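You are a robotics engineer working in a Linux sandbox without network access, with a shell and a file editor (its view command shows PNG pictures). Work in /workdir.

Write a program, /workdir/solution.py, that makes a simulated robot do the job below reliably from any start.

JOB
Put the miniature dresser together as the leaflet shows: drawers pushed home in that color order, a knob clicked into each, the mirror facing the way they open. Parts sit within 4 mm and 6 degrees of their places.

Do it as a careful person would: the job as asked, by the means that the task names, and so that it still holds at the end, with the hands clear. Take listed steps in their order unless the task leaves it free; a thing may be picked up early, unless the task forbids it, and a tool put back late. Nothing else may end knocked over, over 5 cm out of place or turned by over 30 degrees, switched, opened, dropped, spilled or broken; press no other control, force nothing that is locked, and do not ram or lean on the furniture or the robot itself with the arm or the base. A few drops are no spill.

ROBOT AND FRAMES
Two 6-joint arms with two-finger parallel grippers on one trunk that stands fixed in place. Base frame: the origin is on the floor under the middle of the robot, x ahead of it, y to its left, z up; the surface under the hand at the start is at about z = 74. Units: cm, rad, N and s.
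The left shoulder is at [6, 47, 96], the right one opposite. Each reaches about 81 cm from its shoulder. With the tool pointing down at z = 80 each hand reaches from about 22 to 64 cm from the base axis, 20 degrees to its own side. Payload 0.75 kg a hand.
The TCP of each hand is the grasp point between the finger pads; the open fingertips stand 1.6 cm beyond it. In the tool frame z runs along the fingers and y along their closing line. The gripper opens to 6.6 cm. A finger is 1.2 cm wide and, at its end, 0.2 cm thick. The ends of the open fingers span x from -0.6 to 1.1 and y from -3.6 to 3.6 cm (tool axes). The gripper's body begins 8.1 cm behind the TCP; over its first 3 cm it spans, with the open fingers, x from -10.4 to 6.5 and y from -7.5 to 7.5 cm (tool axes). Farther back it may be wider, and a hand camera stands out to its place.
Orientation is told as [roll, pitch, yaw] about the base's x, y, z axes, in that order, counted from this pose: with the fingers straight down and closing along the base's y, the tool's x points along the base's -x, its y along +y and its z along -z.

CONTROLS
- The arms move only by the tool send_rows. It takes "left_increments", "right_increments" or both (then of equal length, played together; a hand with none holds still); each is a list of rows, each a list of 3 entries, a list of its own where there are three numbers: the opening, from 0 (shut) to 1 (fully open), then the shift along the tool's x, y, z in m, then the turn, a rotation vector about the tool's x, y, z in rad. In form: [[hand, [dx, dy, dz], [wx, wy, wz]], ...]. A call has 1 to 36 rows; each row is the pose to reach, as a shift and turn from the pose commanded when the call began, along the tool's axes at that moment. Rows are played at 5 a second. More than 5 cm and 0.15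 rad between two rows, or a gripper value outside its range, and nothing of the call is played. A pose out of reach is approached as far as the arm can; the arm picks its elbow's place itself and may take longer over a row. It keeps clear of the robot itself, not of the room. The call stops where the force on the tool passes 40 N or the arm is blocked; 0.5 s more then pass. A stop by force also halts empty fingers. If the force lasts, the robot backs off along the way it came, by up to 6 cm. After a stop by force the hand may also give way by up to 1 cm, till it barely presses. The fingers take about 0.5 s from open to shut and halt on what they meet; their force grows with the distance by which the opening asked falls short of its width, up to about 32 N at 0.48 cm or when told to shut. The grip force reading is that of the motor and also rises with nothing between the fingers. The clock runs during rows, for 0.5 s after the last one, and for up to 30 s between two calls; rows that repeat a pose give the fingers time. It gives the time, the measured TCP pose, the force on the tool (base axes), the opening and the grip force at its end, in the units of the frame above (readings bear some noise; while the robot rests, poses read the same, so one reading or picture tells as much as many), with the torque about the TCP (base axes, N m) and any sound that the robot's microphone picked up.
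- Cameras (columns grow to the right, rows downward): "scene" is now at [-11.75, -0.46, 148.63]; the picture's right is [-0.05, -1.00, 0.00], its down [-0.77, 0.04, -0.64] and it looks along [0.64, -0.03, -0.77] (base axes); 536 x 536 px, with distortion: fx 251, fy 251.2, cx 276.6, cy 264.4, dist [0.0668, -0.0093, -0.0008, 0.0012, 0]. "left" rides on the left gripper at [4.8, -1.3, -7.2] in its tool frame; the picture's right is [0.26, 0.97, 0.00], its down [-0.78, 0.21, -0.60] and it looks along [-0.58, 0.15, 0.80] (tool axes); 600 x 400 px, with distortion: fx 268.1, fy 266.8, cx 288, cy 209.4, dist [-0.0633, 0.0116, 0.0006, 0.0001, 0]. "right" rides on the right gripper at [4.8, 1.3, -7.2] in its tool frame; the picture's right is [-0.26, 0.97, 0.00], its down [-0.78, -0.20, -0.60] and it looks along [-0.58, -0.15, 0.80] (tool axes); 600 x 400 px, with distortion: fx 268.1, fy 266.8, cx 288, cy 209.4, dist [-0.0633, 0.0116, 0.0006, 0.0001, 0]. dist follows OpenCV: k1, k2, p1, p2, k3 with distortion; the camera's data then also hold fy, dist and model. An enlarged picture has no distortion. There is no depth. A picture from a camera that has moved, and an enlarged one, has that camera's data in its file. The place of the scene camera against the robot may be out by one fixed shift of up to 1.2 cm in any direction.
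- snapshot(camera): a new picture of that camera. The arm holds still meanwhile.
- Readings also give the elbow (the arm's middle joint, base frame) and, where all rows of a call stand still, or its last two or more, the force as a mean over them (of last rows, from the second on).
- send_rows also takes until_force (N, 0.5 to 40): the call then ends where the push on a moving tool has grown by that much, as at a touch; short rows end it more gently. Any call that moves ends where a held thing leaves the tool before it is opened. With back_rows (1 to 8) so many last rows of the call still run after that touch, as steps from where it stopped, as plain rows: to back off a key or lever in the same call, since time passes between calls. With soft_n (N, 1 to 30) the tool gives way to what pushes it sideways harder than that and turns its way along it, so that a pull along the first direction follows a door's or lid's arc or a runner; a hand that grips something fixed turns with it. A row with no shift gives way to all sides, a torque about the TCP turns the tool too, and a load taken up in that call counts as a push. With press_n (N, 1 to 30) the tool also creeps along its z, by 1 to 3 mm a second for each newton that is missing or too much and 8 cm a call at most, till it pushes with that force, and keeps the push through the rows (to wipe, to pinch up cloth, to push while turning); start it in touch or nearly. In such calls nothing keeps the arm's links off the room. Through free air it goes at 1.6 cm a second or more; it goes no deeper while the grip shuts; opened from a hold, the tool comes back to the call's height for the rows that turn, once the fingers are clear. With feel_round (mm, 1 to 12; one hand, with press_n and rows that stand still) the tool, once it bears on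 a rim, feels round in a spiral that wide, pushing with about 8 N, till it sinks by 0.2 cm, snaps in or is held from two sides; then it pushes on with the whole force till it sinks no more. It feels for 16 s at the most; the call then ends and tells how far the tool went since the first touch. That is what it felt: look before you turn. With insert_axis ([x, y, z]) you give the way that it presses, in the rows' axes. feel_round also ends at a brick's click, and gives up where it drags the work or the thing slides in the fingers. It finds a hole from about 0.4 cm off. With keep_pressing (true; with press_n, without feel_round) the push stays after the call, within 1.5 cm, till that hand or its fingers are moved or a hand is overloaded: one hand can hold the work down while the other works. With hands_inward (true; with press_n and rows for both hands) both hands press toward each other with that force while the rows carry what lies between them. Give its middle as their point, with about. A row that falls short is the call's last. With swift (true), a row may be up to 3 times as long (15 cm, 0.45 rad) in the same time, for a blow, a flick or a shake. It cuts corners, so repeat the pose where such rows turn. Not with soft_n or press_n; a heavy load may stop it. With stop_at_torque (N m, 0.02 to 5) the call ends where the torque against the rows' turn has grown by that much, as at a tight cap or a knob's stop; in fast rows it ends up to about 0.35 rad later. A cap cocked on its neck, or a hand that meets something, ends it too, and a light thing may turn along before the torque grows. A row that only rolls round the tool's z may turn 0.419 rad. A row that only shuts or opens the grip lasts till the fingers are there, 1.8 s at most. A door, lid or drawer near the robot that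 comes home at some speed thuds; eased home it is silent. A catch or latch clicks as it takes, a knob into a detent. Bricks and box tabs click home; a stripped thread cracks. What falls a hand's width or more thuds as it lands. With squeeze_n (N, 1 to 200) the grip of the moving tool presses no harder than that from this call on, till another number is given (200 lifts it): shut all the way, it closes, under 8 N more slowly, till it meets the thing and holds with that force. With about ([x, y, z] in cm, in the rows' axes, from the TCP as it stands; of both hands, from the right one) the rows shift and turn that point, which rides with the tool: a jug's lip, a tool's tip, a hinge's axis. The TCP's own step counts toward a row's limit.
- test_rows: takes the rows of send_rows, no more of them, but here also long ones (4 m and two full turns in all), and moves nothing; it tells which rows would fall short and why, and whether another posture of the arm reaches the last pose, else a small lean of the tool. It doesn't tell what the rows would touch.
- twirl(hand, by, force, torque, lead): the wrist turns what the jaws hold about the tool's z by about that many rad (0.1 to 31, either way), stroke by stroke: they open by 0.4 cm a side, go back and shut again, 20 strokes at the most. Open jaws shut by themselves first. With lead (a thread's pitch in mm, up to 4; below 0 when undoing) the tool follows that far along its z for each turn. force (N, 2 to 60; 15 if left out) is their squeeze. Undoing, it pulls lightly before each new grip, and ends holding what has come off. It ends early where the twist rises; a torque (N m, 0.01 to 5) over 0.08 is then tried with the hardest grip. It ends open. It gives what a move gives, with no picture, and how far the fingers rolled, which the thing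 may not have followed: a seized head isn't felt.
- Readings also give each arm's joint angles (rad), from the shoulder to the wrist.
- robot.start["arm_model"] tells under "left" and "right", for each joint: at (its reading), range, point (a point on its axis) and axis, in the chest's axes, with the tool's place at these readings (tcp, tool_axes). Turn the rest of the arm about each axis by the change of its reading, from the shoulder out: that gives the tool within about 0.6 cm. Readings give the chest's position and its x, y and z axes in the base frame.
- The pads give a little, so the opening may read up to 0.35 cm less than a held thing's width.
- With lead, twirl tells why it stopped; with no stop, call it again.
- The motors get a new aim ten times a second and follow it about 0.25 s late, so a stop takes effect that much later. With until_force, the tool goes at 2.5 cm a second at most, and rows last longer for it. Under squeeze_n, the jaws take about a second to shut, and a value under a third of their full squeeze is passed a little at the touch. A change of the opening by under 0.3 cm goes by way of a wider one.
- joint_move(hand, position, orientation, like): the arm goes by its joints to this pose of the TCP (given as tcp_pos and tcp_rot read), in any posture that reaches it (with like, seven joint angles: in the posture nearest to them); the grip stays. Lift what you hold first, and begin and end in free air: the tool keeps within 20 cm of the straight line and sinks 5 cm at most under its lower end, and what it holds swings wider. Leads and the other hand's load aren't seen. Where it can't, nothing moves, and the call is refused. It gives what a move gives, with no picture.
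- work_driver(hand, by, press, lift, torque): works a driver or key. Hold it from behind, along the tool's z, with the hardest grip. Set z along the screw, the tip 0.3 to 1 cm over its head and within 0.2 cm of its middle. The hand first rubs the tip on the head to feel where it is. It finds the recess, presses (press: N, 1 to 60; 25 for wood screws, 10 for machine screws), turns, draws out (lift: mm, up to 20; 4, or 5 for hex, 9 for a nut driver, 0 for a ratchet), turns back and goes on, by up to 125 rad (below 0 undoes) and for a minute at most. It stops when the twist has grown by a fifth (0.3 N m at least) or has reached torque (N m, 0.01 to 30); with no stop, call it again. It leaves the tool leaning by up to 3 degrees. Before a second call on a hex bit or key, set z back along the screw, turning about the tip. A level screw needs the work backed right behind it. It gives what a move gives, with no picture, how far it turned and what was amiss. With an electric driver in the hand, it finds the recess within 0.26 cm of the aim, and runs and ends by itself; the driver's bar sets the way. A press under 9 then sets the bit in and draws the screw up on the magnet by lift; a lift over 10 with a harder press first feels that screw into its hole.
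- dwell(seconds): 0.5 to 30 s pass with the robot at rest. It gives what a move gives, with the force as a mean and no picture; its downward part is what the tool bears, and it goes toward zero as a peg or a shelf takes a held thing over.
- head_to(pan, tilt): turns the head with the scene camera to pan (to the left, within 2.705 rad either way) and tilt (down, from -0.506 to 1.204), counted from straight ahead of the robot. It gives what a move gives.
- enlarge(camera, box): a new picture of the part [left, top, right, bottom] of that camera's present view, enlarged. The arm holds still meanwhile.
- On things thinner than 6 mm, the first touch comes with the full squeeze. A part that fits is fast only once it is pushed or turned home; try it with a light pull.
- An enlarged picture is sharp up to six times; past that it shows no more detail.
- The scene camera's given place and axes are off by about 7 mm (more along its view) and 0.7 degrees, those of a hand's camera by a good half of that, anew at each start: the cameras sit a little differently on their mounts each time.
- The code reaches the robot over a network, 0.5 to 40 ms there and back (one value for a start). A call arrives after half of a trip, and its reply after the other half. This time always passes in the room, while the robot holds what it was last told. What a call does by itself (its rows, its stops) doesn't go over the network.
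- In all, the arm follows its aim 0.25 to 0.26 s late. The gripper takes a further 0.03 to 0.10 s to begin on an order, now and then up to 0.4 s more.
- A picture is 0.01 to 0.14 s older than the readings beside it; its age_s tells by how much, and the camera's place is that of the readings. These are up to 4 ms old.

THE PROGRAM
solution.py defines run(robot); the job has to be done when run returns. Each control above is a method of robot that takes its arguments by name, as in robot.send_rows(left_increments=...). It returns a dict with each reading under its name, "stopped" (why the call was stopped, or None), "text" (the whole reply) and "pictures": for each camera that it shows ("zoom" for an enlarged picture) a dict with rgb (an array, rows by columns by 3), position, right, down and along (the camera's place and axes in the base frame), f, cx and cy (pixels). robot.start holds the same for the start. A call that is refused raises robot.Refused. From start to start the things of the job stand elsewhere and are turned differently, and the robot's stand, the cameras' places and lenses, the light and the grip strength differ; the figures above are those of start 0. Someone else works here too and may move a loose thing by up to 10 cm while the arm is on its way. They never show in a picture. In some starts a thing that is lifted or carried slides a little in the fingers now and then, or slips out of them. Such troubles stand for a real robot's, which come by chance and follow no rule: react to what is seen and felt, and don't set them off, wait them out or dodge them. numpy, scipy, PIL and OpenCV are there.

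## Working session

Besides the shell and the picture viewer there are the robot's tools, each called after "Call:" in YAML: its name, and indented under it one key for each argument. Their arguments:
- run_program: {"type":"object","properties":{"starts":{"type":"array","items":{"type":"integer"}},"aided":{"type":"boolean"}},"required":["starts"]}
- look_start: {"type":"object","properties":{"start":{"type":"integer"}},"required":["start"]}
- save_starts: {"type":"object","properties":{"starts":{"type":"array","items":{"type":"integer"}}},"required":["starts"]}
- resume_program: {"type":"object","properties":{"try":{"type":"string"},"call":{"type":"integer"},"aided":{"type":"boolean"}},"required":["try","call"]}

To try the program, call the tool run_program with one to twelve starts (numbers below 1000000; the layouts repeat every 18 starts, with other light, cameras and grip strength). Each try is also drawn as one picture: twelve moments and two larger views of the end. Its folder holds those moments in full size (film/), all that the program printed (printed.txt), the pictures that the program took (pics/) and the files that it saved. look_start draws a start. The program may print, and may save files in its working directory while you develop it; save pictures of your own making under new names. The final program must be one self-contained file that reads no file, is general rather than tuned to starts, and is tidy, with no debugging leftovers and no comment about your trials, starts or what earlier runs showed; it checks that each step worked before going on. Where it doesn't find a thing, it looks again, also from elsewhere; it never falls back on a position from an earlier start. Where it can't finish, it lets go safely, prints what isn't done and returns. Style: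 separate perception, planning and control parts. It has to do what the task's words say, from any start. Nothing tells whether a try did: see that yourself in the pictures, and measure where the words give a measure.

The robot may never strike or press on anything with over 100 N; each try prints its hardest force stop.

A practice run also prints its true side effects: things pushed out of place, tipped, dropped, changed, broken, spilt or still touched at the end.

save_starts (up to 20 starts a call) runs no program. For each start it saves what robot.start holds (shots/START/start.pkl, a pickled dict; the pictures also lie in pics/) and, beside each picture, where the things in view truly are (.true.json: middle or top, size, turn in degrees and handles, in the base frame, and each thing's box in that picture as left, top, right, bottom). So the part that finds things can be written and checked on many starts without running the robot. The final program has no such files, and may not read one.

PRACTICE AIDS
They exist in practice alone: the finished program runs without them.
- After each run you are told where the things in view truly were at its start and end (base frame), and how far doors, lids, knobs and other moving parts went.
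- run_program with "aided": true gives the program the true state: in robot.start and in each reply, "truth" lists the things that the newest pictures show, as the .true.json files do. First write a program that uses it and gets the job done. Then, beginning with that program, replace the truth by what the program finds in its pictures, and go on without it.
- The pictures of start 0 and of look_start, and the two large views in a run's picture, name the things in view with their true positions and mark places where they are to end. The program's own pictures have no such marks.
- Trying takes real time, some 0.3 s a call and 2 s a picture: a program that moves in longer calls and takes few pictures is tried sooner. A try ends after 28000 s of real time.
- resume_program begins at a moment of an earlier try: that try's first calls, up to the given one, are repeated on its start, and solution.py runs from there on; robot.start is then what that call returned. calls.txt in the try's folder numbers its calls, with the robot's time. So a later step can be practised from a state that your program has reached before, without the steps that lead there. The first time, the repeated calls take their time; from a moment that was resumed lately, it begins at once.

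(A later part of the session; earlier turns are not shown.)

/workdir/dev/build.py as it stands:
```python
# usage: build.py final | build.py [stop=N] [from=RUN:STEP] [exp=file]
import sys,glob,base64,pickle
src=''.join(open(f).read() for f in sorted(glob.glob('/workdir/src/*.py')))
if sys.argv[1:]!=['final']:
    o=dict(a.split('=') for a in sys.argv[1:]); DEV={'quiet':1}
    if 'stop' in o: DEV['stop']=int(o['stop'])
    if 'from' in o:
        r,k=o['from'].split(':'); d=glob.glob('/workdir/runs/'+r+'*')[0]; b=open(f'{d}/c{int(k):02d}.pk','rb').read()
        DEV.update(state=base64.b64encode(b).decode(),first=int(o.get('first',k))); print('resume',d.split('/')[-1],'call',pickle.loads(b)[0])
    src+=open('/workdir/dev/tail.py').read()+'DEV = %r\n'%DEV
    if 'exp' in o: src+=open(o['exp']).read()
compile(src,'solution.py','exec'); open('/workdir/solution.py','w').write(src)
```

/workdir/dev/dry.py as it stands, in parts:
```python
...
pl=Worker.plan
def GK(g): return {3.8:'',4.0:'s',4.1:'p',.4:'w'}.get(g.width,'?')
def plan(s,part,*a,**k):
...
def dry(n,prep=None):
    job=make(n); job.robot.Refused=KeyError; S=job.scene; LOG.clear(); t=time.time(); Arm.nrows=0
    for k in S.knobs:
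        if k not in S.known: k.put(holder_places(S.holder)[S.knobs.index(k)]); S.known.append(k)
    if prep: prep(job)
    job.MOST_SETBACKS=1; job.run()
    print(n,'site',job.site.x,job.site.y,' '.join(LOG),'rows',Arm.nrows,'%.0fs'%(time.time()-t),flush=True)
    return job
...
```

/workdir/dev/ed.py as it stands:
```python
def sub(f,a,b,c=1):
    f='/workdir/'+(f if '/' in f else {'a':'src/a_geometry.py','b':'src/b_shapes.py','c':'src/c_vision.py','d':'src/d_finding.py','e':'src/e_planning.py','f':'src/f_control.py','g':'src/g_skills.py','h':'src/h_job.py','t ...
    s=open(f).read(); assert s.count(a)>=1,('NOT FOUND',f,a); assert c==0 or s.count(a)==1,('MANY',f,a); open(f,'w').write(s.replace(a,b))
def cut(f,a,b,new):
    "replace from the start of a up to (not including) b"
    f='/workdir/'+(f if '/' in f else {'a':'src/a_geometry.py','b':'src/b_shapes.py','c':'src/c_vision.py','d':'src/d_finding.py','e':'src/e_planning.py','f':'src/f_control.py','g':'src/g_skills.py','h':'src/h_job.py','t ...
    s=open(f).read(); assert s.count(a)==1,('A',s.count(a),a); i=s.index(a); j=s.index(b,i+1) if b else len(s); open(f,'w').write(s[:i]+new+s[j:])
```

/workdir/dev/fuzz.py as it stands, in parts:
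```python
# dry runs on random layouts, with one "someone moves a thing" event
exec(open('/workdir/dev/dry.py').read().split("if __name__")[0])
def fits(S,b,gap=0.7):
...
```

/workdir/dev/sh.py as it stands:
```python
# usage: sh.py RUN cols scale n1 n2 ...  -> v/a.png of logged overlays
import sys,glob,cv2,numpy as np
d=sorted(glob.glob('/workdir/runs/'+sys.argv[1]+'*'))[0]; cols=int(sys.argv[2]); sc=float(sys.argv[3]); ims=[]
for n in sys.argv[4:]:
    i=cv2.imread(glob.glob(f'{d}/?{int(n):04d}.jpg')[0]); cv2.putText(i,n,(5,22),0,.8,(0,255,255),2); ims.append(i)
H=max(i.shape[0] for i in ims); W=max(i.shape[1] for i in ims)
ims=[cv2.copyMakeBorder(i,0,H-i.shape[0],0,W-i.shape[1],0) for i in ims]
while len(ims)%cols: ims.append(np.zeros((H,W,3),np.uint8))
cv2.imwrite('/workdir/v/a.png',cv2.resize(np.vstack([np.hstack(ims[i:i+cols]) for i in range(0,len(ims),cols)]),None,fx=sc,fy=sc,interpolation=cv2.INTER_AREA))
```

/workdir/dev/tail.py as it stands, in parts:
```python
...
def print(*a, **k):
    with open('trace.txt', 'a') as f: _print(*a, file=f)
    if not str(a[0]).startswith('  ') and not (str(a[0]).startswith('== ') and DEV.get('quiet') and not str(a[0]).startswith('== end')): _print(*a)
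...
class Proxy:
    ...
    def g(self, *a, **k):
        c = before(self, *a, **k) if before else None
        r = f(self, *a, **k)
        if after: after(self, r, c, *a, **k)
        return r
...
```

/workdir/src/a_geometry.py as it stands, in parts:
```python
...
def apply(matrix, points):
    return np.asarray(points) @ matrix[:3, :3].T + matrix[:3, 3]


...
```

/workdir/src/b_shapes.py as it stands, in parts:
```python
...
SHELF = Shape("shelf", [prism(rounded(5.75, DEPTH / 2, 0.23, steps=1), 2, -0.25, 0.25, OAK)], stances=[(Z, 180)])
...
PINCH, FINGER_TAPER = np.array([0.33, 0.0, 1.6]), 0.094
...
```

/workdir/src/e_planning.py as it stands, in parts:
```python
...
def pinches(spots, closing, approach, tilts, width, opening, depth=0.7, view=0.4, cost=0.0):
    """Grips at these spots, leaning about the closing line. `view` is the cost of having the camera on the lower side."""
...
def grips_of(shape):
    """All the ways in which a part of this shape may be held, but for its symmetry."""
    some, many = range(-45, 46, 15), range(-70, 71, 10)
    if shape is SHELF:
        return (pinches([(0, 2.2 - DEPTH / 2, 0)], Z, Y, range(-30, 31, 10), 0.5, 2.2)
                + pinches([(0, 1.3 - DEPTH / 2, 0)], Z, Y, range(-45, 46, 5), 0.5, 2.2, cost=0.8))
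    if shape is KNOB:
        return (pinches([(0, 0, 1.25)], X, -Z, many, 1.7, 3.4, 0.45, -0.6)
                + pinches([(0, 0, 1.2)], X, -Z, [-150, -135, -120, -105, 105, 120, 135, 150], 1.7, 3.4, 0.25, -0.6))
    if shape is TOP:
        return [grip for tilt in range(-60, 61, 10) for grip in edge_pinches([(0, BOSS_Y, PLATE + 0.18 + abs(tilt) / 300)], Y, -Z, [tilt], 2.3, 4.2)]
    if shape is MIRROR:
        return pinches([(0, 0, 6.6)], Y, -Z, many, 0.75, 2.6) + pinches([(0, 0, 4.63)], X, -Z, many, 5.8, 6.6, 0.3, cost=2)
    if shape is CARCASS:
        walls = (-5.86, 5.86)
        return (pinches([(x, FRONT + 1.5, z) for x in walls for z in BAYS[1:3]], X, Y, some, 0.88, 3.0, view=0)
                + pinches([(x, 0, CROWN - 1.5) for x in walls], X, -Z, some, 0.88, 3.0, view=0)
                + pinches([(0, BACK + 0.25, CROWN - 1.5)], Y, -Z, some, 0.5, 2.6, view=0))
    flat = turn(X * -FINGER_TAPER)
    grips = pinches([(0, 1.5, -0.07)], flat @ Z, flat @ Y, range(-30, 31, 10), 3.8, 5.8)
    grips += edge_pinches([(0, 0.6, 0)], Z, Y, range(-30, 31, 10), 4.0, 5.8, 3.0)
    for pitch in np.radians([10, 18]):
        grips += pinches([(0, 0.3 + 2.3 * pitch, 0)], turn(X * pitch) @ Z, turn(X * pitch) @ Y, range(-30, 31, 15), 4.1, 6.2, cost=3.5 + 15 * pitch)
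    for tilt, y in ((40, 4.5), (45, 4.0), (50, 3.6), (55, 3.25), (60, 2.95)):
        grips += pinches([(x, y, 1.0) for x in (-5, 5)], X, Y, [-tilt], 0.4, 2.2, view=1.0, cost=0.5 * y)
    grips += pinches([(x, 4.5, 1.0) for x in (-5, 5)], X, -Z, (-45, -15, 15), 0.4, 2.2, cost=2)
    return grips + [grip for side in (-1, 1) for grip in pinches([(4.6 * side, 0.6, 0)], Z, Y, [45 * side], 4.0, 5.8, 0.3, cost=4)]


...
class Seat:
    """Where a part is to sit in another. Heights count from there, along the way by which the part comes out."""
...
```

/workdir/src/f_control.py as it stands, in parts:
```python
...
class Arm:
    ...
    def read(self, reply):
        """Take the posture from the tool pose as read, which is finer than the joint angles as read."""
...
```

```bash
cd /workdir; cat > /tmp/e5.py <<'EOF'
exec(open('/workdir/dev/ed.py').read())
cut('e','    for tilt, y in ((40, 4.5)','    grips += pinches([(x, 4.5, 1.0)','''    for tilt, y, z in ((40, 4.5, 1.0), (45, 4.0, 1.0), (45, 4.3, 0.7), (50, 3.6, 1.0), (50, 4.15, 0.45), (55, 3.25, 1.0), (55, 3.9, 0.2), (60, 3.6, 0.1)):
        grips += pinches([(x, y, z) for x in (-5, 5)], X, Y, [-tilt], 0.4, 2.2, view=1.0, cost=0.5 * y + 2 * z - 2)
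''')
sub('dev/dry.py',"def GK(g): return {3.8:'',4.0:'s',4.1:'p',.4:'w'}.get(g.width,'?')","def GK(g): return {3.8:'',4.0:'s',4.1:'p',.4:'w%.1f'%apply(g.tool,PINCH)[2]}.get(g.width,'?')")
EOF
python /tmp/e5.py; (timeout 500 python dev/dry.py 11 8 > /tmp/d1.txt 2>&1 &); timeout 500 python dev/dry.py 3 13; sleep 20; cat /tmp/d1.txt
cat > dev/x70.py <<'EOF'
_way_in = Seat.way_in
_N = []
def _forced(self, attempt):
    if self.shape is SHELF and attempt == 0:
        _N.append(1); self.AIMS = (((0, 0.25), (0.15, -0.25), (-0.15, 0.0))[(len(_N) - 1) % 3],) + Seat.AIMS[1:]; print('   forced', self.AIMS[0])
    return _way_in(self, attempt)
Seat.way_in = _forced
EOF
python dev/build.py stop=11 exp=dev/x70.py
```

```text
The dresser is together.
3 site 26.0 -7.0 crR teL knR caR shR shR shR caR toR crR grLw0.5 teRw0.4 blLw0.5 knR knR knR knR miR rows 2639 50s
The dresser is together.
13 site 26.0 7.0 grL knR caL shR shR shR caL toR* toR crL grL teL* teLw-0.5 blL* blLw0.5 knR knR knR knR miR rows 2631 40s
The dresser is together.
11 site 26.0 2.0 caL* caL shR shR shR knR caL toR* toR crL grL teLp* teLw-0.5 blL* blLw0.5 knR knR knR knR miR rows 2701 46s
The dresser is together.
8 site 21.0 -3.0 knR knR knR caR shR shR shR caR toR* toR crL grL teL* teLw-0.5 blL* blLw0.5 knR knR knR knR miR rows 2822 62s
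```

Call:
run_program:
  starts: [29,39,44,31]
  aided: true

```text
start 29: the program ran to its end; ended at 1016 s after 549 calls; force stops 0; side effects: none; picture: runs/027_start29/film.png
truly, at the start (base frame, cm): miniature dresser middle [39.7, 3.1, 85.7], turned 3.0 degrees; shelf board middle [45.0, -13.7, 78.6], turned -90.0 degrees; shelf board middle [51.0, -13.7, 78.6], turned -90.0 degrees; shelf board middle [57.0, -13.7, 78.6], turned -90.0 degrees; dresser top middle [54.3, -28.4, 75.2], turned 1.0 degrees; oval mirror middle [39.0, -13.7, 78.3], turned -90.0 degrees; blue drawer middle [39.8, 17.0, 78.4], turned -100.0 degrees; teal drawer middle [58.2, 27.8, 78.4], turned -82.0 degrees; green drawer middle [45.7, 30.0, 78.4], turned -68.0 degrees; cream drawer middle [57.6, 16.1, 78.4], turned -17.0 degrees; copper knob middle [32.7, -24.5, 75.4], turned -117.0 degrees; copper knob middle [60.2, -7.3, 75.4], turned -82.0 degrees; copper knob middle [60.6, -20.0, 75.4], turned -47.0 degrees; copper knob middle [34.0, -11.1, 75.4], turned 12.0 degrees; leaflet middle [69.2, 20.3, 99.5], turned -90.0 degrees; door key middle [41.3, 42.5, 77.5], turned -90.0 degrees
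truly, at the end (base frame, cm): miniature dresser middle [44.9, 2.4, 85.7], turned -94.0 degrees; shelf board middle [44.7, 2.5, 82.7], turned -94.0 degrees; shelf board middle [44.7, 2.5, 87.4], turned -94.0 degrees; shelf board middle [44.6, 2.5, 92.1], turned -94.0 degrees; dresser top middle [44.8, 2.5, 97.8], turned -94.0 degrees; oval mirror middle [39.0, -13.7, 78.3], turned -90.0 degrees; blue drawer middle [44.6, 2.6, 80.3], turned -93.0 degrees; teal drawer middle [44.6, 2.4, 85.0], turned -94.0 degrees; green drawer middle [44.6, 2.4, 89.7], turned -94.0 degrees; cream drawer middle [44.6, 2.5, 94.4], turned -94.0 degrees; copper knob middle [32.7, -24.5, 75.4], turned -117.0 degrees; copper knob middle [42.6, -25.7, 75.8], turned 8.0 degrees; copper knob middle [60.6, -20.0, 75.4], turned -47.0 degrees; copper knob middle [34.0, -11.1, 75.4], turned 12.0 degrees; door key middle [41.3, 42.5, 77.5], turned -90.0 degrees; thumb nut middle [38.0, 49.0, 74.8], turned 90.0 degrees
fit the cream drawer: the left arm cannot reach a pose
fit the teal drawer: the teal and its seat are not where they were thought to be
fit the blue drawer: the blue drawer sticks
== end #549 t=1016 real=1871

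start 39: the program ran to its end; ended at 685 s after 432 calls; force stops 0; side effects: none; picture: runs/027_start39/film.png
truly, at the start (base frame, cm): miniature dresser middle [55.3, -8.7, 85.7], turned -93.0 degrees; shelf board middle [45.0, -23.7, 78.6], turned -90.0 degrees; shelf board middle [51.0, -23.7, 78.6], turned -90.0 degrees; shelf board middle [57.0, -23.7, 78.6], turned -90.0 degrees; dresser top middle [53.2, -42.1, 75.2], turned -163.0 degrees; oval mirror middle [39.0, -23.7, 78.3], turned -90.0 degrees; blue drawer middle [42.0, 20.4, 78.4], turned 111.0 degrees; teal drawer middle [50.0, 4.0, 78.4], turned 2.0 degrees; green drawer middle [57.6, 19.2, 78.4], turned 99.0 degrees; cream drawer middle [45.8, -6.8, 78.4], turned 92.0 degrees; copper knob middle [42.1, -32.2, 75.4], turned -130.0 degrees; copper knob middle [37.5, -40.7, 75.8], turned 90.0 degrees; copper knob middle [32.0, -38.3, 75.4], turned 56.0 degrees; copper knob middle [36.8, -11.4, 75.4], turned 109.0 degrees; leaflet middle [69.2, 10.3, 99.5], turned -90.0 degrees; door key middle [41.3, 32.5, 77.5], turned -90.0 degrees
truly, at the end (base frame, cm): miniature dresser middle [45.0, -8.3, 85.7], turned -89.0 degrees; shelf board middle [44.7, -8.4, 82.7], turned 91.0 degrees; shelf board middle [44.7, -8.4, 87.4], turned -89.0 degrees; shelf board middle [44.6, -8.4, 92.1], turned -89.0 degrees; dresser top middle [44.9, -8.3, 97.8], turned -89.0 degrees; oval mirror middle [39.0, -23.7, 78.3], turned -90.0 degrees; blue drawer middle [44.5, -8.4, 80.3], turned -91.0 degrees; teal drawer middle [44.6, -8.3, 85.0], turned -89.0 degrees; green drawer middle [44.6, -8.3, 89.7], turned -90.0 degrees; cream drawer middle [44.6, -8.3, 94.4], turned -89.0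 degrees; copper knob middle [42.1, -32.2, 75.4], turned -130.0 degrees; copper knob middle [37.5, -40.7, 75.8], turned 90.0 degrees; copper knob middle [32.0, -38.3, 75.4], turned 56.0 degrees; copper knob middle [42.4, -35.7, 75.8], turned 109.0 degrees; door key middle [41.3, 32.5, 77.5], turned -90.0 degrees; thumb nut middle [38.0, 39.0, 74.8], turned 90.0 degrees
== end #432 t=685 real=1180

start 44: the program ran to its end; ended at 752 s after 445 calls; force stops 0; side effects: none; picture: runs/027_start44/film.png
truly, at the start (base frame, cm): miniature dresser middle [50.3, -3.2, 85.7], turned -87.0 degrees; shelf board middle [40.0, -18.7, 78.6], turned -90.0 degrees; shelf board middle [46.0, -18.7, 78.6], turned -90.0 degrees; shelf board middle [52.0, -18.7, 78.6], turned -90.0 degrees; dresser top middle [48.8, -35.7, 75.2], turned -22.0 degrees; oval mirror middle [34.0, -18.7, 78.3], turned -90.0 degrees; blue drawer middle [38.6, 11.4, 78.4], turned -142.0 degrees; teal drawer middle [46.2, 34.4, 78.4], turned 179.0 degrees; green drawer middle [33.6, 30.4, 78.4], turned -180.0 degrees; cream drawer middle [48.9, 22.0, 78.4], turned -24.0 degrees; copper knob middle [34.3, -4.2, 75.4], turned 45.0 degrees; copper knob middle [34.8, -0.1, 75.4], turned -62.0 degrees; copper knob middle [39.1, 0.9, 75.4], turned -55.0 degrees; copper knob middle [26.9, -27.8, 75.4], turned 47.0 degrees; leaflet middle [64.2, 15.3, 99.5], turned -90.0 degrees; door key middle [36.3, 37.5, 77.5], turned -90.0 degrees
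truly, at the end (base frame, cm): miniature dresser middle [45.0, -3.1, 85.7], turned -89.0 degrees; shelf board middle [44.7, -3.1, 82.7], turned 91.0 degrees; shelf board middle [44.7, -3.2, 87.4], turned -89.0 degrees; shelf board middle [44.7, -3.1, 92.1], turned -89.0 degrees; dresser top middle [44.9, -3.1, 97.8], turned -89.0 degrees; oval mirror middle [34.0, -18.7, 78.3], turned -90.0 degrees; blue drawer middle [35.2, 14.5, 76.0], turned -151.0 degrees; teal drawer middle [47.6, 29.5, 78.4], turned 91.0 degrees; green drawer middle [44.6, -3.2, 89.7], turned -90.0 degrees; cream drawer middle [44.7, -3.2, 94.4], turned -89.0 degrees; copper knob middle [37.5, -30.7, 75.8], turned 123.0 degrees; copper knob middle [37.5, -35.7, 75.8], turned 51.0 degrees; copper knob middle [32.5, -30.8, 75.8], turned 34.0 degrees; copper knob middle [26.9, -27.8, 75.4], turned 47.0 degrees; door key middle [36.3, 37.5, 77.5], turned -90.0 degrees; thumb nut middle [33.0, 44.0, 74.8], turned 90.0 degrees
fit the teal drawer: no free way for the left arm
fit the teal drawer: no free way for the left arm
fit the teal drawer: no free way for the left arm
fit the teal drawer: no free way for the left arm
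fit the teal drawer: no free way for the left arm
fit the teal drawer: no free way for the left arm
fit the teal drawer: no free way for the left arm
Not done: fit the teal drawer; fit the blue drawer; fit the blue drawer's knob; fit the teal drawer's knob; fit the green drawer's knob; fit the cream drawer's knob; fit the mirror
== end #445 t=752 real=1280

start 31: the program ran to its end; ended at 769 s after 469 calls; force stops 0; side effects: none; picture: runs/027_start31/film.png
truly, at the start (base frame, cm): miniature dresser middle [53.9, 7.2, 85.7], turned -87.0 degrees; shelf board middle [45.0, -8.7, 78.6], turned -90.0 degrees; shelf board middle [51.0, -8.7, 78.6], turned -90.0 degrees; shelf board middle [57.0, -8.7, 78.6], turned -90.0 degrees; dresser top middle [54.6, -23.5, 75.2], turned 0.0 degrees; oval mirror middle [39.0, -8.7, 78.3], turned -90.0 degrees; blue drawer middle [47.6, 21.5, 78.4], turned -156.0 degrees; teal drawer middle [47.3, 39.2, 78.4], turned -52.0 degrees; green drawer middle [32.8, 13.4, 78.4], turned -101.0 degrees; cream drawer middle [35.7, 29.6, 78.4], turned 55.0 degrees; copper knob middle [33.1, -26.9, 75.4], turned 135.0 degrees; copper knob middle [43.9, 6.3, 75.4], turned -4.0 degrees; copper knob middle [45.9, -26.3, 74.8], turned 91.0 degrees
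truly, at the end (base frame, cm): miniature dresser middle [45.4, 7.6, 85.7], turned -88.0 degrees; shelf board middle [45.1, 7.6, 82.7], turned -88.0 degrees; shelf board middle [45.1, 7.6, 87.4], turned -88.0 degrees; shelf board middle [45.1, 7.6, 92.1], turned -88.0 degrees; dresser top middle [45.3, 7.6, 97.8], turned -88.0 degrees; oval mirror middle [39.0, -8.7, 78.3], turned -90.0 degrees; blue drawer middle [45.0, 7.4, 80.3], turned -89.0 degrees; teal drawer middle [45.1, 7.5, 85.0], turned -88.0 degrees; green drawer middle [45.1, 7.5, 89.7], turned -88.0 degrees; cream drawer middle [45.0, 7.6, 94.4], turned -88.0 degrees; copper knob middle [33.1, -26.9, 75.4], turned 135.0 degrees; copper knob middle [60.0, -8.5, 75.4], turned -135.0 degrees; copper knob middle [42.5, -25.7, 75.8], turned -118.0 degrees; copper knob middle [45.9, -26.3, 74.8], turned 91.0 degrees; door key middle [41.3, 47.5, 77.5], turned -90.0 degrees; red t-shirt middle [41.6, -47.8, 77.4], its own corners (two of the hem, then the upper outer ends) [[32.8, -44.4, 74.2], [42.8, -57.1, 74.1], [45.2, -49.5, 74.1], [37.6, -39.3, 74.1]], the middle of its top edge [48.5, -43.3, 75.0], 21% lying open
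== end #469 t=769 real=1320
```

```bash
cd /workdir
for s in 29 39 44 31; do echo "--- $s"; awk '/== 2 /{f=1} /== 5 /{f=0} f' runs/027_start$s/trace.txt | grep -E "^==|forced|seen|FAIL|WIDE" | sed 's/  */ /g; s/seen//; s/== . fit shelf//; s/#.*real=[0-9]*//' | tr -d '\n' | sed 's/ \([123]\)  forced/\n\1 forced/g' | cut -c1-700; echo; done
```

```text
--- 29

1 forced (0, 0.25) #83 look r 0.87/325 0.83/635 hand 0.15 0.2 | shelf q0.84 0.66 0.2 | carcass q0.77 0.04 0.0 5.3s WIDE  [ 0.2 0.24 10.41 -0.4 0.06 0.45]  [ 0.53 0.19 9.32 -0.13 3.21 -0.11]  [ 0.53 0.16 11.36 -0.25 3.19 -0.12]  [-0.09 0.07 10.02 0.05 4.09 -0.12]  [ 0.05 -0.06 8.87 -0.07 4.39 -0.21]  [-0.01 -0.02 8.03 0.04 4.38 0.56]  [ 0.07 0.04 0.04 0.15 -0.18 -0.11]
2 forced (0.15, -0.25)  [-0.03 -0.23 10.92 0.55 -0.42 0.34]  [ 0.02 -0.43 10.25 -0.06 3.64 0.18]  [ 0.06 -0.1 8.93 -0.09 4.1 0.71]  [ 0.01 -0.05 8.1 -0.2 4.24 -0.07]  [ 0.03 0.03 0.03 -0.09 -0.2 0.05]
3 forced (-0.15, 0.0)  [ 0.13 0.02 11.14 -0.25 -0.01 -0.2 ]  [-0.32 -0.08 10.32 0.2 3.99 -0.26]  [ 0.02 -0.03 8.89 0.24 4.33 -0.09]  [-0.04 -0. 8.07 0.16 4.3 0.29]  [ 0.05 0. -0.01 -0.05 0.09 -0.44]

--- 39

1 forced (0, 0.25)  [-0.09 0.16 10.99 0.39 0.84 -0.11]  [-0.22 0.19 10.2 0.01 4.03 -0.06]  [-0. 0.15 8.72 -0.14 3.85 -1.21]  [-0.07 0.04 8.15 -0.05 4.29 0.05]  [-0.13 0.07 0.09 0.35 0.56 0.28]
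2 forced (0.15, -0.25)  [-0.06 -0.35 10.97 0.6 -0.53 0.39]  [ 0.02 -0.38 10.27 -0.19 3.77 -0.03]  [ 0.3 -0.38 9.31 0.01 2.66 0.04]  [ 0.28 -0.54 11.25 -0.41 2.43 0.35]  [-0.1 -0.02 10.26 0.01 3.98 0.23]  [ 0.05 -0.07 8.84 -0.38 4.13 0.46]  [ 0. 0.01 8. -0.48 4.89 -0.19]  [-0.01 0.07 -0.03 -0.08 -0.28 -0.02]
3 forced (-0.15, 0.0)  [-0.01 -0.08 11.23 -0.16 -0.08 -0.09]  [-0.33 0.06 10.25 0.18 3.9 -0.15]  [-0.02 0.07 8.8 0.1 4.05 -0.23]  [-0.09 0.02 8.01 0.09 4.39 -0.11]  [ 0. 0.02 0.1 0.17 0.24 -0.19]

--- 44

1 forced (0, 0.25)  [ 0.13 0.1 10.47 0.2 0.18 0.09]  [ 0.91 0.06 8.96 0.07 -1.17 -0.3 ]  [ 0.93 -0.08 10.8 -0.06 -1.3 -0.45]  [-0.09 -0.04 10.26 -0.23 4.08 -0.31] #158 look r 0.88/242 0.81/556 hand 0.04 0.1 | shelf q0.83 0.01 0.4 | carcass q0.67 0.28 0.9 3.7s WIDE  [ 0.01 0.06 8.87 -0.04 4.35 -1.05]  [-0.04 -0.06 8. -0.33 4.32 0.41]  [ 0.08 0.04 0.06 0.43 -0.04 -0.07]
2 forced (0.15, -0.25)  [ 0.16 0.18 11.07 -0.46 0.2 0.46]  [ 0.14 -0.28 10.27 -0.11 3.83 0.15]  [ 0.7 -0.48 9.37 -0.03 3.16 -0.25]  [ 0.83 -0.5 11.25 0.16 3.18 -0.15]  [-0.07 -0.05 10.24 0.07 3.81 -0.33]  [-0. 0.01 8.72 0.21 4.25 -0.24]  [-0.08 -0.03 7.92 0.22 4.14 0.25]  [-0.02 -0.03 0.01 0.14 0.4 -0.31]
3 forced (-0.15, 0.0)  [ 0.17 -0.09 11.17 -0.31 0.09 -0.07]  [-0.19 -0.17 10.33 0.02 4.2 -0.01]  [ 0.02 0.09 8.81 0.12 3.47 -0.33]  [-0.03 -0.08 8.07 0.12 4.26 0.07]  [-0.17 0.05 0.04 0.1 0.1 0.03]

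--- 31

1 forced (0, 0.25)  [ 0.12 0.64 10.86 0.13 -0.22 0.53]  [-0.29 0.34 10.12 -0.05 4.1 -0.15]  [ 0. 0.09 8.75 -0.34 4.36 -0.36]  [-0.04 -0.02 8.02 -0.11 4.19 0.46]  [-0.02 0.07 0.1 0.37 0.55 -0.11]
2 forced (0.15, -0.25)  [ 0.11 -0.21 10.51 -0.12 -0.19 0.43]  [ 0.29 -0.28 9.33 0.02 3.19 -0.06]  [ 0.35 -0.36 11.37 -0.3 2.9 -0.11]  [ 0.02 0.03 10.26 -0.2 3.76 0.01]  [ 0.07 -0.1 9.05 0.35 3.86 1.11]  [-0.03 -0.01 8. -0.15 4.21 0.33]  [ 0.07 -0.01 0.01 -0.1 0.05 -0.42]
3 forced (-0.15, 0.0)  [-0.26 -0.34 10.78 0.38 -0.17 0.49]  [-0.17 0.18 10.49 0.16 3.78 -0.02]  [ 0.02 -0.08 8.74 -0.02 3.97 0.54]  [ 0. 0.06 8.02 -0. 3.75 0.19]  [-0.05 0.05 0.08 0.1 -0.03 -0.09]
```

```bash
cd /workdir; awk '/== 6 /{f=1} f' runs/027_start29/trace.txt | grep -vE "guide|survey" | sed 's/from .* along \(\[[^]]*\]\) to/ \1 to/; s/cam.*//; s/  */ /g; s/hand [0-9. ]*//' | cut -c1-130 | head -120
```

```text
== 6 fit the top #223 t=347 real=570
 plan top right last=False [ 0.18 0. -0.98] to [ 54. -29. 77.] along [-0. -0.17 -0.98] 
 #225 look r 0.87/351 | top q0.89 0.04 0.0 1.2s 
 #228 fingers (0,) -> 2.31
 #231 look r 0.88/235 | top q0.85 0.05 0.7 1.1s 
 #233 fingers (4.2,) -> 4.22
 #235 look r 0.88/303 | top q0.91 0.02 0.0 1.1s 
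 plan top right last=True [ 0. 0.77 -0.64] to [47. -0. 99.] along [-0. 0.76 -0.64] 
 #241 look r 0.89/369 | top q0.81 0.10 0.0 1.2s 
 #244 fingers (0,) -> 2.31
 #248 look r 0.87/285 0.90/491 | top q0.86 0.36 1.5 | carcass q0.75 0.05 0.2 2.3s 
 seen [-0.19 -0.13 2.1 -0.04 -1.85 0.48]
 #251 look r 0.85/286 0.89/496 | top q0.87 0.13 0.4 | carcass q0.69 0.02 0.2 3.4s 
 seen [-0.05 0.06 1.24 -0.44 -0.84 0.09]
 #255 look r 0.84/298 0.90/542 | top q0.87 0.00 0.0 | carcass q0.71 0.08 0.2 3.8s 
 seen [-0. 0. 0.11 0.01 -0.11 -0.19]
 #259 look r 0.85/296 0.90/542 | top q0.87 0.02 0.6 | carcass q0.71 0.02 0.2 4.2s 
 seen [-0.01 0.03 0.1 0.21 -0.25 0.15]
 #260 fingers (4.2,) -> 4.22
== 7 fit the cream drawer #265 t=406 real=653
 plan cream left last=True [ 0.31 -0.18 -0.93] to [36. 1. 94.] along [ 0.94 -0.34 -0.09] 
 #267 look l 0.85/243 | cream q0.87 0.07 0.2 1.5s 
 #270 fingers (0,) -> 3.87
 #274 look l 0.76/282 0.87/710 | cream q0.73 0.68 33.0 | carcass q0.90 0.05 0.2 11.3s WIDE
 seen [-4.11 0.58 13.43 2.1 32.54 -2.52]
 #277 look l 0.80/276 0.91/528 | cream q0.75 0.08 0.7 | carcass q0.93 0.07 0.2 4.7s WIDE
 seen [-0.05 0.45 10.05 0.33 0.11 0.03]
 #283 look l 0.75/291 0.84/479 | cream q0.70 0.01 0.3 | carcass q0.85 0.66 2.5 11.4s WIDE
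 seen [0.17 0.79 7.96 3.18 0.1 0.11]
fit the cream drawer: the left arm cannot reach a pose
== 7 fit the cream drawer #284 t=459 real=761 c50
 plan cream left last=False [ 0.04 0.02 -1. ] to [32. 35. 82.] along [-0.09 -0.8 -0.6 ] 
 #294 look l 0.74/356 | cream q0.66 0.24 5.7 5.3s WIDE
 #296 fingers (5.8,) -> 5.85
 #298 look l 0.78/479 | cream q0.91 0.07 0.3 1.6s 
 plan cream left last=True [-0.09 0.17 -0.98] to [36. 1. 94.] along [ 0.99 0.11 -0.09] 
 #304 look l 0.90/245 | cream q0.97 0.08 0.2 1.6s 
 #307 fingers (0,) -> 3.80
 #311 look l 0.73/204 0.90/754 | cream q0.70 0.07 0.9 | carcass q0.83 0.03 0.3 14.9s 
 seen [-0.06 0.12 11.7 -0.72 0.14 -0.05]
 #314 look l 0.71/184 0.89/765 | cream q0.70 0.00 0.1 | carcass q0.84 0.03 0.3 18.7s 
 seen [-0. 0.3 10.11 -0.07 0.18 0.2 ]
 #318 look l 0.73/164 0.85/621 | cream q0.66 0.01 0.3 | carcass q0.79 0.15 1.1 17.1s 
 seen [ 0.19 0.77 7.88 1.79 -0.06 0.75]
 #321 look l 0.89/127 0.87/474 | cream q0.83 0.00 0.1 | carcass q0.86 0.13 0.3 3.6s 
 seen [ 0.1 0.08 3.52 -0.92 -0.47 0.03]
 #322 fingers (5.8,) -> 5.79
 #326 look l 0.80/236 0.86/711 | cream q0.84 0.07 0.5 | carcass q0.82 0.03 0.2 3.7s 
 #331 look l 0.79/254 0.87/627 | cream q0.92 0.29 0.4 | carcass q0.84 0.03 0.2 2.9s 
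== 8 fit the green drawer #335 t=578 real=1010
 plan green left last=True [ 0.05 -0.35 -0.93] to [36. 3. 90.] along [ 0.91 -0.4 -0.09] 
 #337 look l 0.90/247 | green q0.93 0.14 0.3 1.6s 
 #340 fingers (0,) -> 3.80
 #345 look l 0.80/363 0.89/749 | green q0.74 0.11 1.1 | carcass q0.76 0.06 0.1 3.2s 
 seen [ 0. 0.07 11.76 1.01 -0.15 0.53]
 #348 look l 0.78/353 0.88/689 | green q0.71 0.00 0.1 | carcass q0.77 0.04 0.1 3.9s 
 seen [-0.05 0.3 10.11 -0.02 -0.05 0.07]
 #354 look l 0.78/350 0.88/694 | green q0.64 0.07 0.7 | carcass q0.84 0.06 0.3 13.1s 
 seen [ 0.25 0.45 7.63 -0.28 -0.28 0.73]
 #357 look l 0.75/369 0.87/616 | green q0.58 0.02 0.5 | carcass q0.80 0.05 0.3 13.5s 
 seen [ 0.05 0.09 3.15 0.19 -0.43 0.09]
 #358 fingers (5.8,) -> 5.85
 #362 look l 0.83/322 0.85/816 | green q0.85 0.15 0.5 | carcass q0.80 0.01 0.2 3.4s 
 #367 look l 0.71/346 0.88/742 | green q0.95 0.26 0.9 | carcass q0.81 0.02 0.2 3.4s 
== 9 fit the teal drawer #372 t=668 real=1209
 plan teal left last=False [ 0.19 -0.24 -0.95] to [47. 32. 83.] along [-0.31 -0.02 -0.95] 
 #374 look l 0.89/106 | teal q0.98 0.03 0.1 1.5s 
 #377 fingers (0,) -> 4.16
 #380 look l 0.95/166 | teal q0.97 0.12 0.6 1.3s 
 #382 fingers (6.2,) -> 6.24
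 #384 look l 0.91/186 | teal q0.96 0.17 0.4 1.2s 
 plan teal left last=True [ 0.44 0.75 -0.5 ] to [38. -3. 86.] along [ 0.5 -0.03 -0.87] 
 #390 look l 0.86/202 | teal q0.84 0.04 0.1 1.6s 
 #393 fingers (0,) -> 0.33
 #398 look l 0.77/436 0.84/188 | teal q0.76 0.89 1.5 | carcass q0.90 0.08 0.2 5.0s WIDE
 seen [-0.07 -0.7 11.5 1.52 0.17 -0.22]
 #401 look l 0.78/399 0.87/143 | teal q0.71 0.01 0.1 | carcass q0.91 0.03 0.2 5.6s 
 seen [-0.12 -0.11 10.17 0.03 -0.05 -0.08]
 #405 look l 0.75/388 0.74/162 | teal q0.68 0.01 0.1 | carcass q0.91 0.05 0.2 9.8s 
 seen [ 0.08 -0.11 7.52 -0.13 -0.42 0.04]
 #408 look l FAIL | teal q0.00 0.00 0.0 | carcass q0.00 0.00 0.0 14.1s 
fit the teal drawer: the teal and its seat are not where they were thought to be
== 9 fit the teal drawer #408 t=738 real=1356 c51
 plan teal left last=True [ 0.04 0.02 -1. ] to [38. -3. 86.] along [ 0.48 -0.03 -0.88] 
 #419 look l 0.81/474 0.87/204 | teal q0.83 0.62 0.7 | carcass q0.91 0.05 0.1 3.0s 
 seen [ 0.06 -0.77 11.84 -0.69 -0.16 -0.06]
 #422 look l 0.82/425 0.89/133 | teal q0.75 0.00 0.0 | carcass q0.91 0.04 0.2 2.7s 
 seen [ 0. 0.21 10.11 -0.06 -0.06 0.04]
 #426 look l 0.78/408 0.77/168 | teal q0.72 0.02 0.1 | carcass q0.91 0.05 0.2 6.1s 
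 seen [ 0.21 0.16 7.35 0.2 -0.15 0.53]
 #429 look l 0.76/375 0.74/239 | teal q0.73 0.06 0.2 | carcass q0.90 0.05 0.3 3.2s 
 seen [ 0.01 0.13 4.96 -0.12 -0.03 0.11]
 #430 fingers (2.2,) -> 2.22
 #434 look l 0.73/358 0.84/760 | teal q0.83 0.22 1.6 | carcass q0.86 0.08 0.2 2.7s 
 #439 look l 0.78/376 0.85/531 | teal q0.95 0.72 0.3 | carcass q0.86 0.31 1.2 3.2s 
 #444 look l 0.80/413 0.85/554 | teal q0.95 0.30 0.2 | carcass q0.85 0.01 0.3 2.8s 
== 10 fit the blue drawer #448 t=812 real=1497
 plan blue left last=False [-0.15 -0.32 -0.94] to [39. 26. 82.] along [-0.09 0.34 -0.94] 
 #450 look l 0.92/116 | blue q0.91 0.04 0.0 1.5s 
 #453 fingers (0,) -> 3.80
 #456 look l 0.96/96 | blue q0.93 0.09 1.1 1.2s 
 #458 fingers (5.8,) -> 5.80
 #460 look l 0.89/174 | blue q0.95 0.06 0.2 1.2s 
 plan blue left last=True [ 0.62 0.35 -0.71] to [39. 6. 82.] along [ 0.71 -0.03 -0.71] 
 #466 look l 0.77/153 | blue q0.74 0.12 0.1 1.2s 
 #469 fingers (0,) -> 0.33
 #473 look l 0.72/131 0.80/679 | blue q0.73 0.68 4.2 | carcass q0.71 0.04 0.3 7.5s WIDE
 seen [ 0.03 0. 11.58 4.39 0. -0.67]
 #476 look l 0.69/141 0.81/661 | blue q0.75 0.03 0.6 | carcass q0.74 0.03 0.2 3.7s 
 seen [-0.02 0.25 10.13 0.04 -0.23 0.45]
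 #482 look l 0.83/124 0.81/609 | blue q0.75 0.01 0.2 | carcass q0.75 0.02 0.3 2.6s 
 seen [ 0.18 0.47 7.54 0.22 -0.2 0.2 ]
 #485 look l 0.85/106 0.80/570 | blue q0.78 0.03 0.4 | carcass q0.78 0.01 0.3 2.7s 
 seen [ 0.04 0.13 6.2 0.31 -0.28 -0.04]
fit the blue drawer: the blue drawer sticks
== 10 fit the blue drawer #485 t=877 real=1604 c52
 plan blue left last=False [ 0.04 0.02 -1. ] to [51. 27. 79.] along [ 0.67 0.38 -0.64] 
 #495 look l 0.79/86 | blue q0.73 0.01 1.0 1.0s 
 #497 fingers (2.2,) -> 2.22
 #499 look l 0.82/142 | blue q0.77 0.12 0.0 1.2s 
```

```bash
cd /workdir; awk '/== 8 /{f=1} f' runs/027_start44/trace.txt | grep -vE "guide|seen" | sed 's/cam.*//; s/  */ /g; s/hand [0-9. ]*//' | cut -c1-150 | sed -n '10,42p'; for s in 39 44 31; do grep -E "look.*\| (cream|green) .*carcass" runs/027_start$s/trace.txt | sed 's/.*look . //; s/hand.*| \(cream\|green\)/ \1/; s/| carcass//; s/  */ /g' | tr '\n' ';' | cut -c1-1200; echo; done; python dev/sh.py 027_start29 2 0.9 311 357 408 274
```

```text
 #380 look l 0.82/388 0.90/734 | green q0.88 0.16 0.4 | carcass q0.81 0.03 0.1 3.2s 
 #385 look l 0.78/400 0.89/675 | green q0.93 0.13 1.5 | carcass q0.82 0.16 0.7 3.0s 
 #390 look l 0.78/415 0.88/700 | green q0.93 0.21 0.8 | carcass q0.81 0.02 0.1 3.6s 
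 #395 survey missing [] moved [] 4.3s
== 9 fit the teal drawer #395 t=626 real=1044
 plan teal left last=False from [48. 33. 82.] along [ 0. 0.1 -1. ] to [49. 30. 82.] along [ 0.08 0.05 -1. ] 
 #397 look l 0.97/108 | teal q0.96 0.00 0.0 1.3s 
 #400 fingers (0,) -> 3.76
 #403 look l 0.95/85 | teal q0.95 0.10 1.4 1.6s 
 #405 fingers (5.8,) -> 5.76
 #407 look l 0.98/77 | teal q0.97 0.28 0.1 1.2s 
 #411 survey missing [] moved [] 3.5s
 plan teal left last=True from [50. 25. 79.] along [ 0.75 0.44 -0.5 ] to [39. 1. 86.] along [ 0.5 0.01 -0.87] 
 #413 look l 0.92/154 | teal q0.90 0.03 0.2 1.3s 
 #416 fingers (0,) -> 0.32
fit the teal drawer: no free way for the left arm
== 9 fit the teal drawer #417 t=659 real=1098 c50
fit the teal drawer: no free way for the left arm
== 9 fit the teal drawer #420 t=666 real=1111 c51
fit the teal drawer: no free way for the left arm
== 9 fit the teal drawer #422 t=672 real=1125 c52
fit the teal drawer: no free way for the left arm
== 9 fit the teal drawer #424 t=679 real=1140 c53
fit the teal drawer: no free way for the left arm
== 9 fit the teal drawer #426 t=686 real=1157 c54
fit the teal drawer: no free way for the left arm
== 9 fit the teal drawer #428 t=693 real=1173 c55
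fit the teal drawer: no free way for the left arm
 #437 survey missing [] moved [('blue', 11.3)] 6.2s
 plan teal left last=True from [ 27. 40. 110.] along [ 0.04 0.01 -1. ] to [48. 24. 80.] along [ 0.87 -0. -0.49] 
 #440 look l 0.72/179 | teal q0.77 0.96 5.3 2.1s WIDE
 #442 fingers (2.2,) -> 2.20
 #444 look l 0.87/216 | teal q0.87 0.26 0.4 1.5s 
0.82/208 0.91/668 cream q0.79 0.08 2.1 q0.85 0.09 0.2 3.1s ;0.84/192 0.91/667 cream q0.80 0.01 0.1 q0.85 0.08 0.2 3.9s ;0.85/161 0.91/569 cream q0.80 0.01 0.2 q0.86 0.07 0.2 4.4s ;0.89/140 0.89/416 cream q0.83 0.02 0.2 q0.89 0.07 0.1 2.8s ;0.86/160 0.89/658 cream q0.85 0.19 1.3 q0.85 0.05 0.1 3.5s ;0.79/225 0.90/490 cream q0.94 0.28 0.4 q0.83 0.03 0.1 2.5s ;0.80/467 0.89/508 green q0.80 0.37 1.8 q0.90 0.10 0.2 3.0s ;0.82/429 0.90/479 green q0.82 0.01 0.1 q0.92 0.08 0.1 2.7s ;0.74/469 0.89/452 green q0.73 0.04 0.2 q0.92 0.06 0.1 2.6s ;0.78/411 0.88/426 green q0.66 0.04 0.3 q0.92 0.10 0.2 15.1s ;0.80/355 0.88/751 green q0.76 0.37 1.3 q0.80 0.08 0.1 3.8s ;0.81/332 0.84/678 green q0.90 0.23 0.9 q0.82 0.05 0.1 3.5s ;

0.85/236 0.90/666 cream q0.77 0.23 1.2 q0.88 0.05 0.3 3.9s ;0.83/226 0.90/642 cream q0.79 0.01 0.1 q0.88 0.04 0.2 3.9s ;0.92/190 0.90/552 cream q0.77 0.01 0.3 q0.88 0.05 0.3 3.9s ;0.91/169 0.87/442 cream q0.83 0.00 0.2 q0.91 0.06 0.2 3.4s ;0.88/226 0.89/674 cream q0.92 0.28 1.7 q0.88 0.04 0.2 4.2s ;0.89/239 0.90/572 cream q0.97 0.27 0.6 q0.89 0.03 0.2 3.3s ;0.86/324 0.90/722 green q0.81 0.24 10.6 q0.86 0.06 0.1 3.5s ;0.84/375 0.89/710 green q0.75 0.01 0.1 q0.87 0.06 0.1 3.1s ;0.85/378 0.88/672 green q0.73 0.03 0.5 q0.89 0.05 0.0 3.8s ;0.81/365 0.87/585 green q0.77 0.05 0.2 q0.83 0.05 0.1 3.5s ;0.82/388 0.90/734 green q0.88 0.16 0.4 q0.81 0.03 0.1 3.2s ;0.78/400 0.89/675 green q0.93 0.13 1.5 q0.82 0.16 0.7 3.0s ;0.78/415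 0.88/700 green q0.93 0.21 0.8 q0.81 0.02 0.1 3.6s ;

0.88/185 0.89/639 cream q0.83 0.02 0.6 q0.87 0.08 0.2 3.1s ;0.80/178 0.89/629 cream q0.82 0.01 0.1 q0.82 0.09 0.2 2.4s ;0.91/137 0.88/526 cream q0.84 0.01 0.4 q0.85 0.09 0.3 3.2s ;0.91/132 0.85/440 cream q0.83 0.05 0.4 q0.89 0.10 0.2 2.8s ;0.83/170 0.86/669 cream q0.78 0.12 2.3 q0.81 0.05 0.2 2.9s ;0.78/179 0.86/489 cream q0.91 0.24 0.3 q0.81 0.05 0.2 3.0s ;0.78/310 0.85/718 green q0.84 0.04 0.4 q0.81 0.10 0.4 4.1s ;0.82/282 0.86/739 green q0.86 0.00 0.1 q0.82 0.09 0.3 3.5s ;0.85/282 0.87/710 green q0.86 0.04 0.7 q0.86 0.09 0.3 3.5s ;0.80/312 0.83/652 green q0.88 0.06 0.6 q0.81 0.08 0.2 4.5s ;0.78/339 0.83/753 green q0.80 0.09 0.4 q0.77 0.05 0.2 3.1s ;0.70/324 0.83/700 green q0.79 0.27 0.7 q0.77 0.05 0.2 2.9s ;
```

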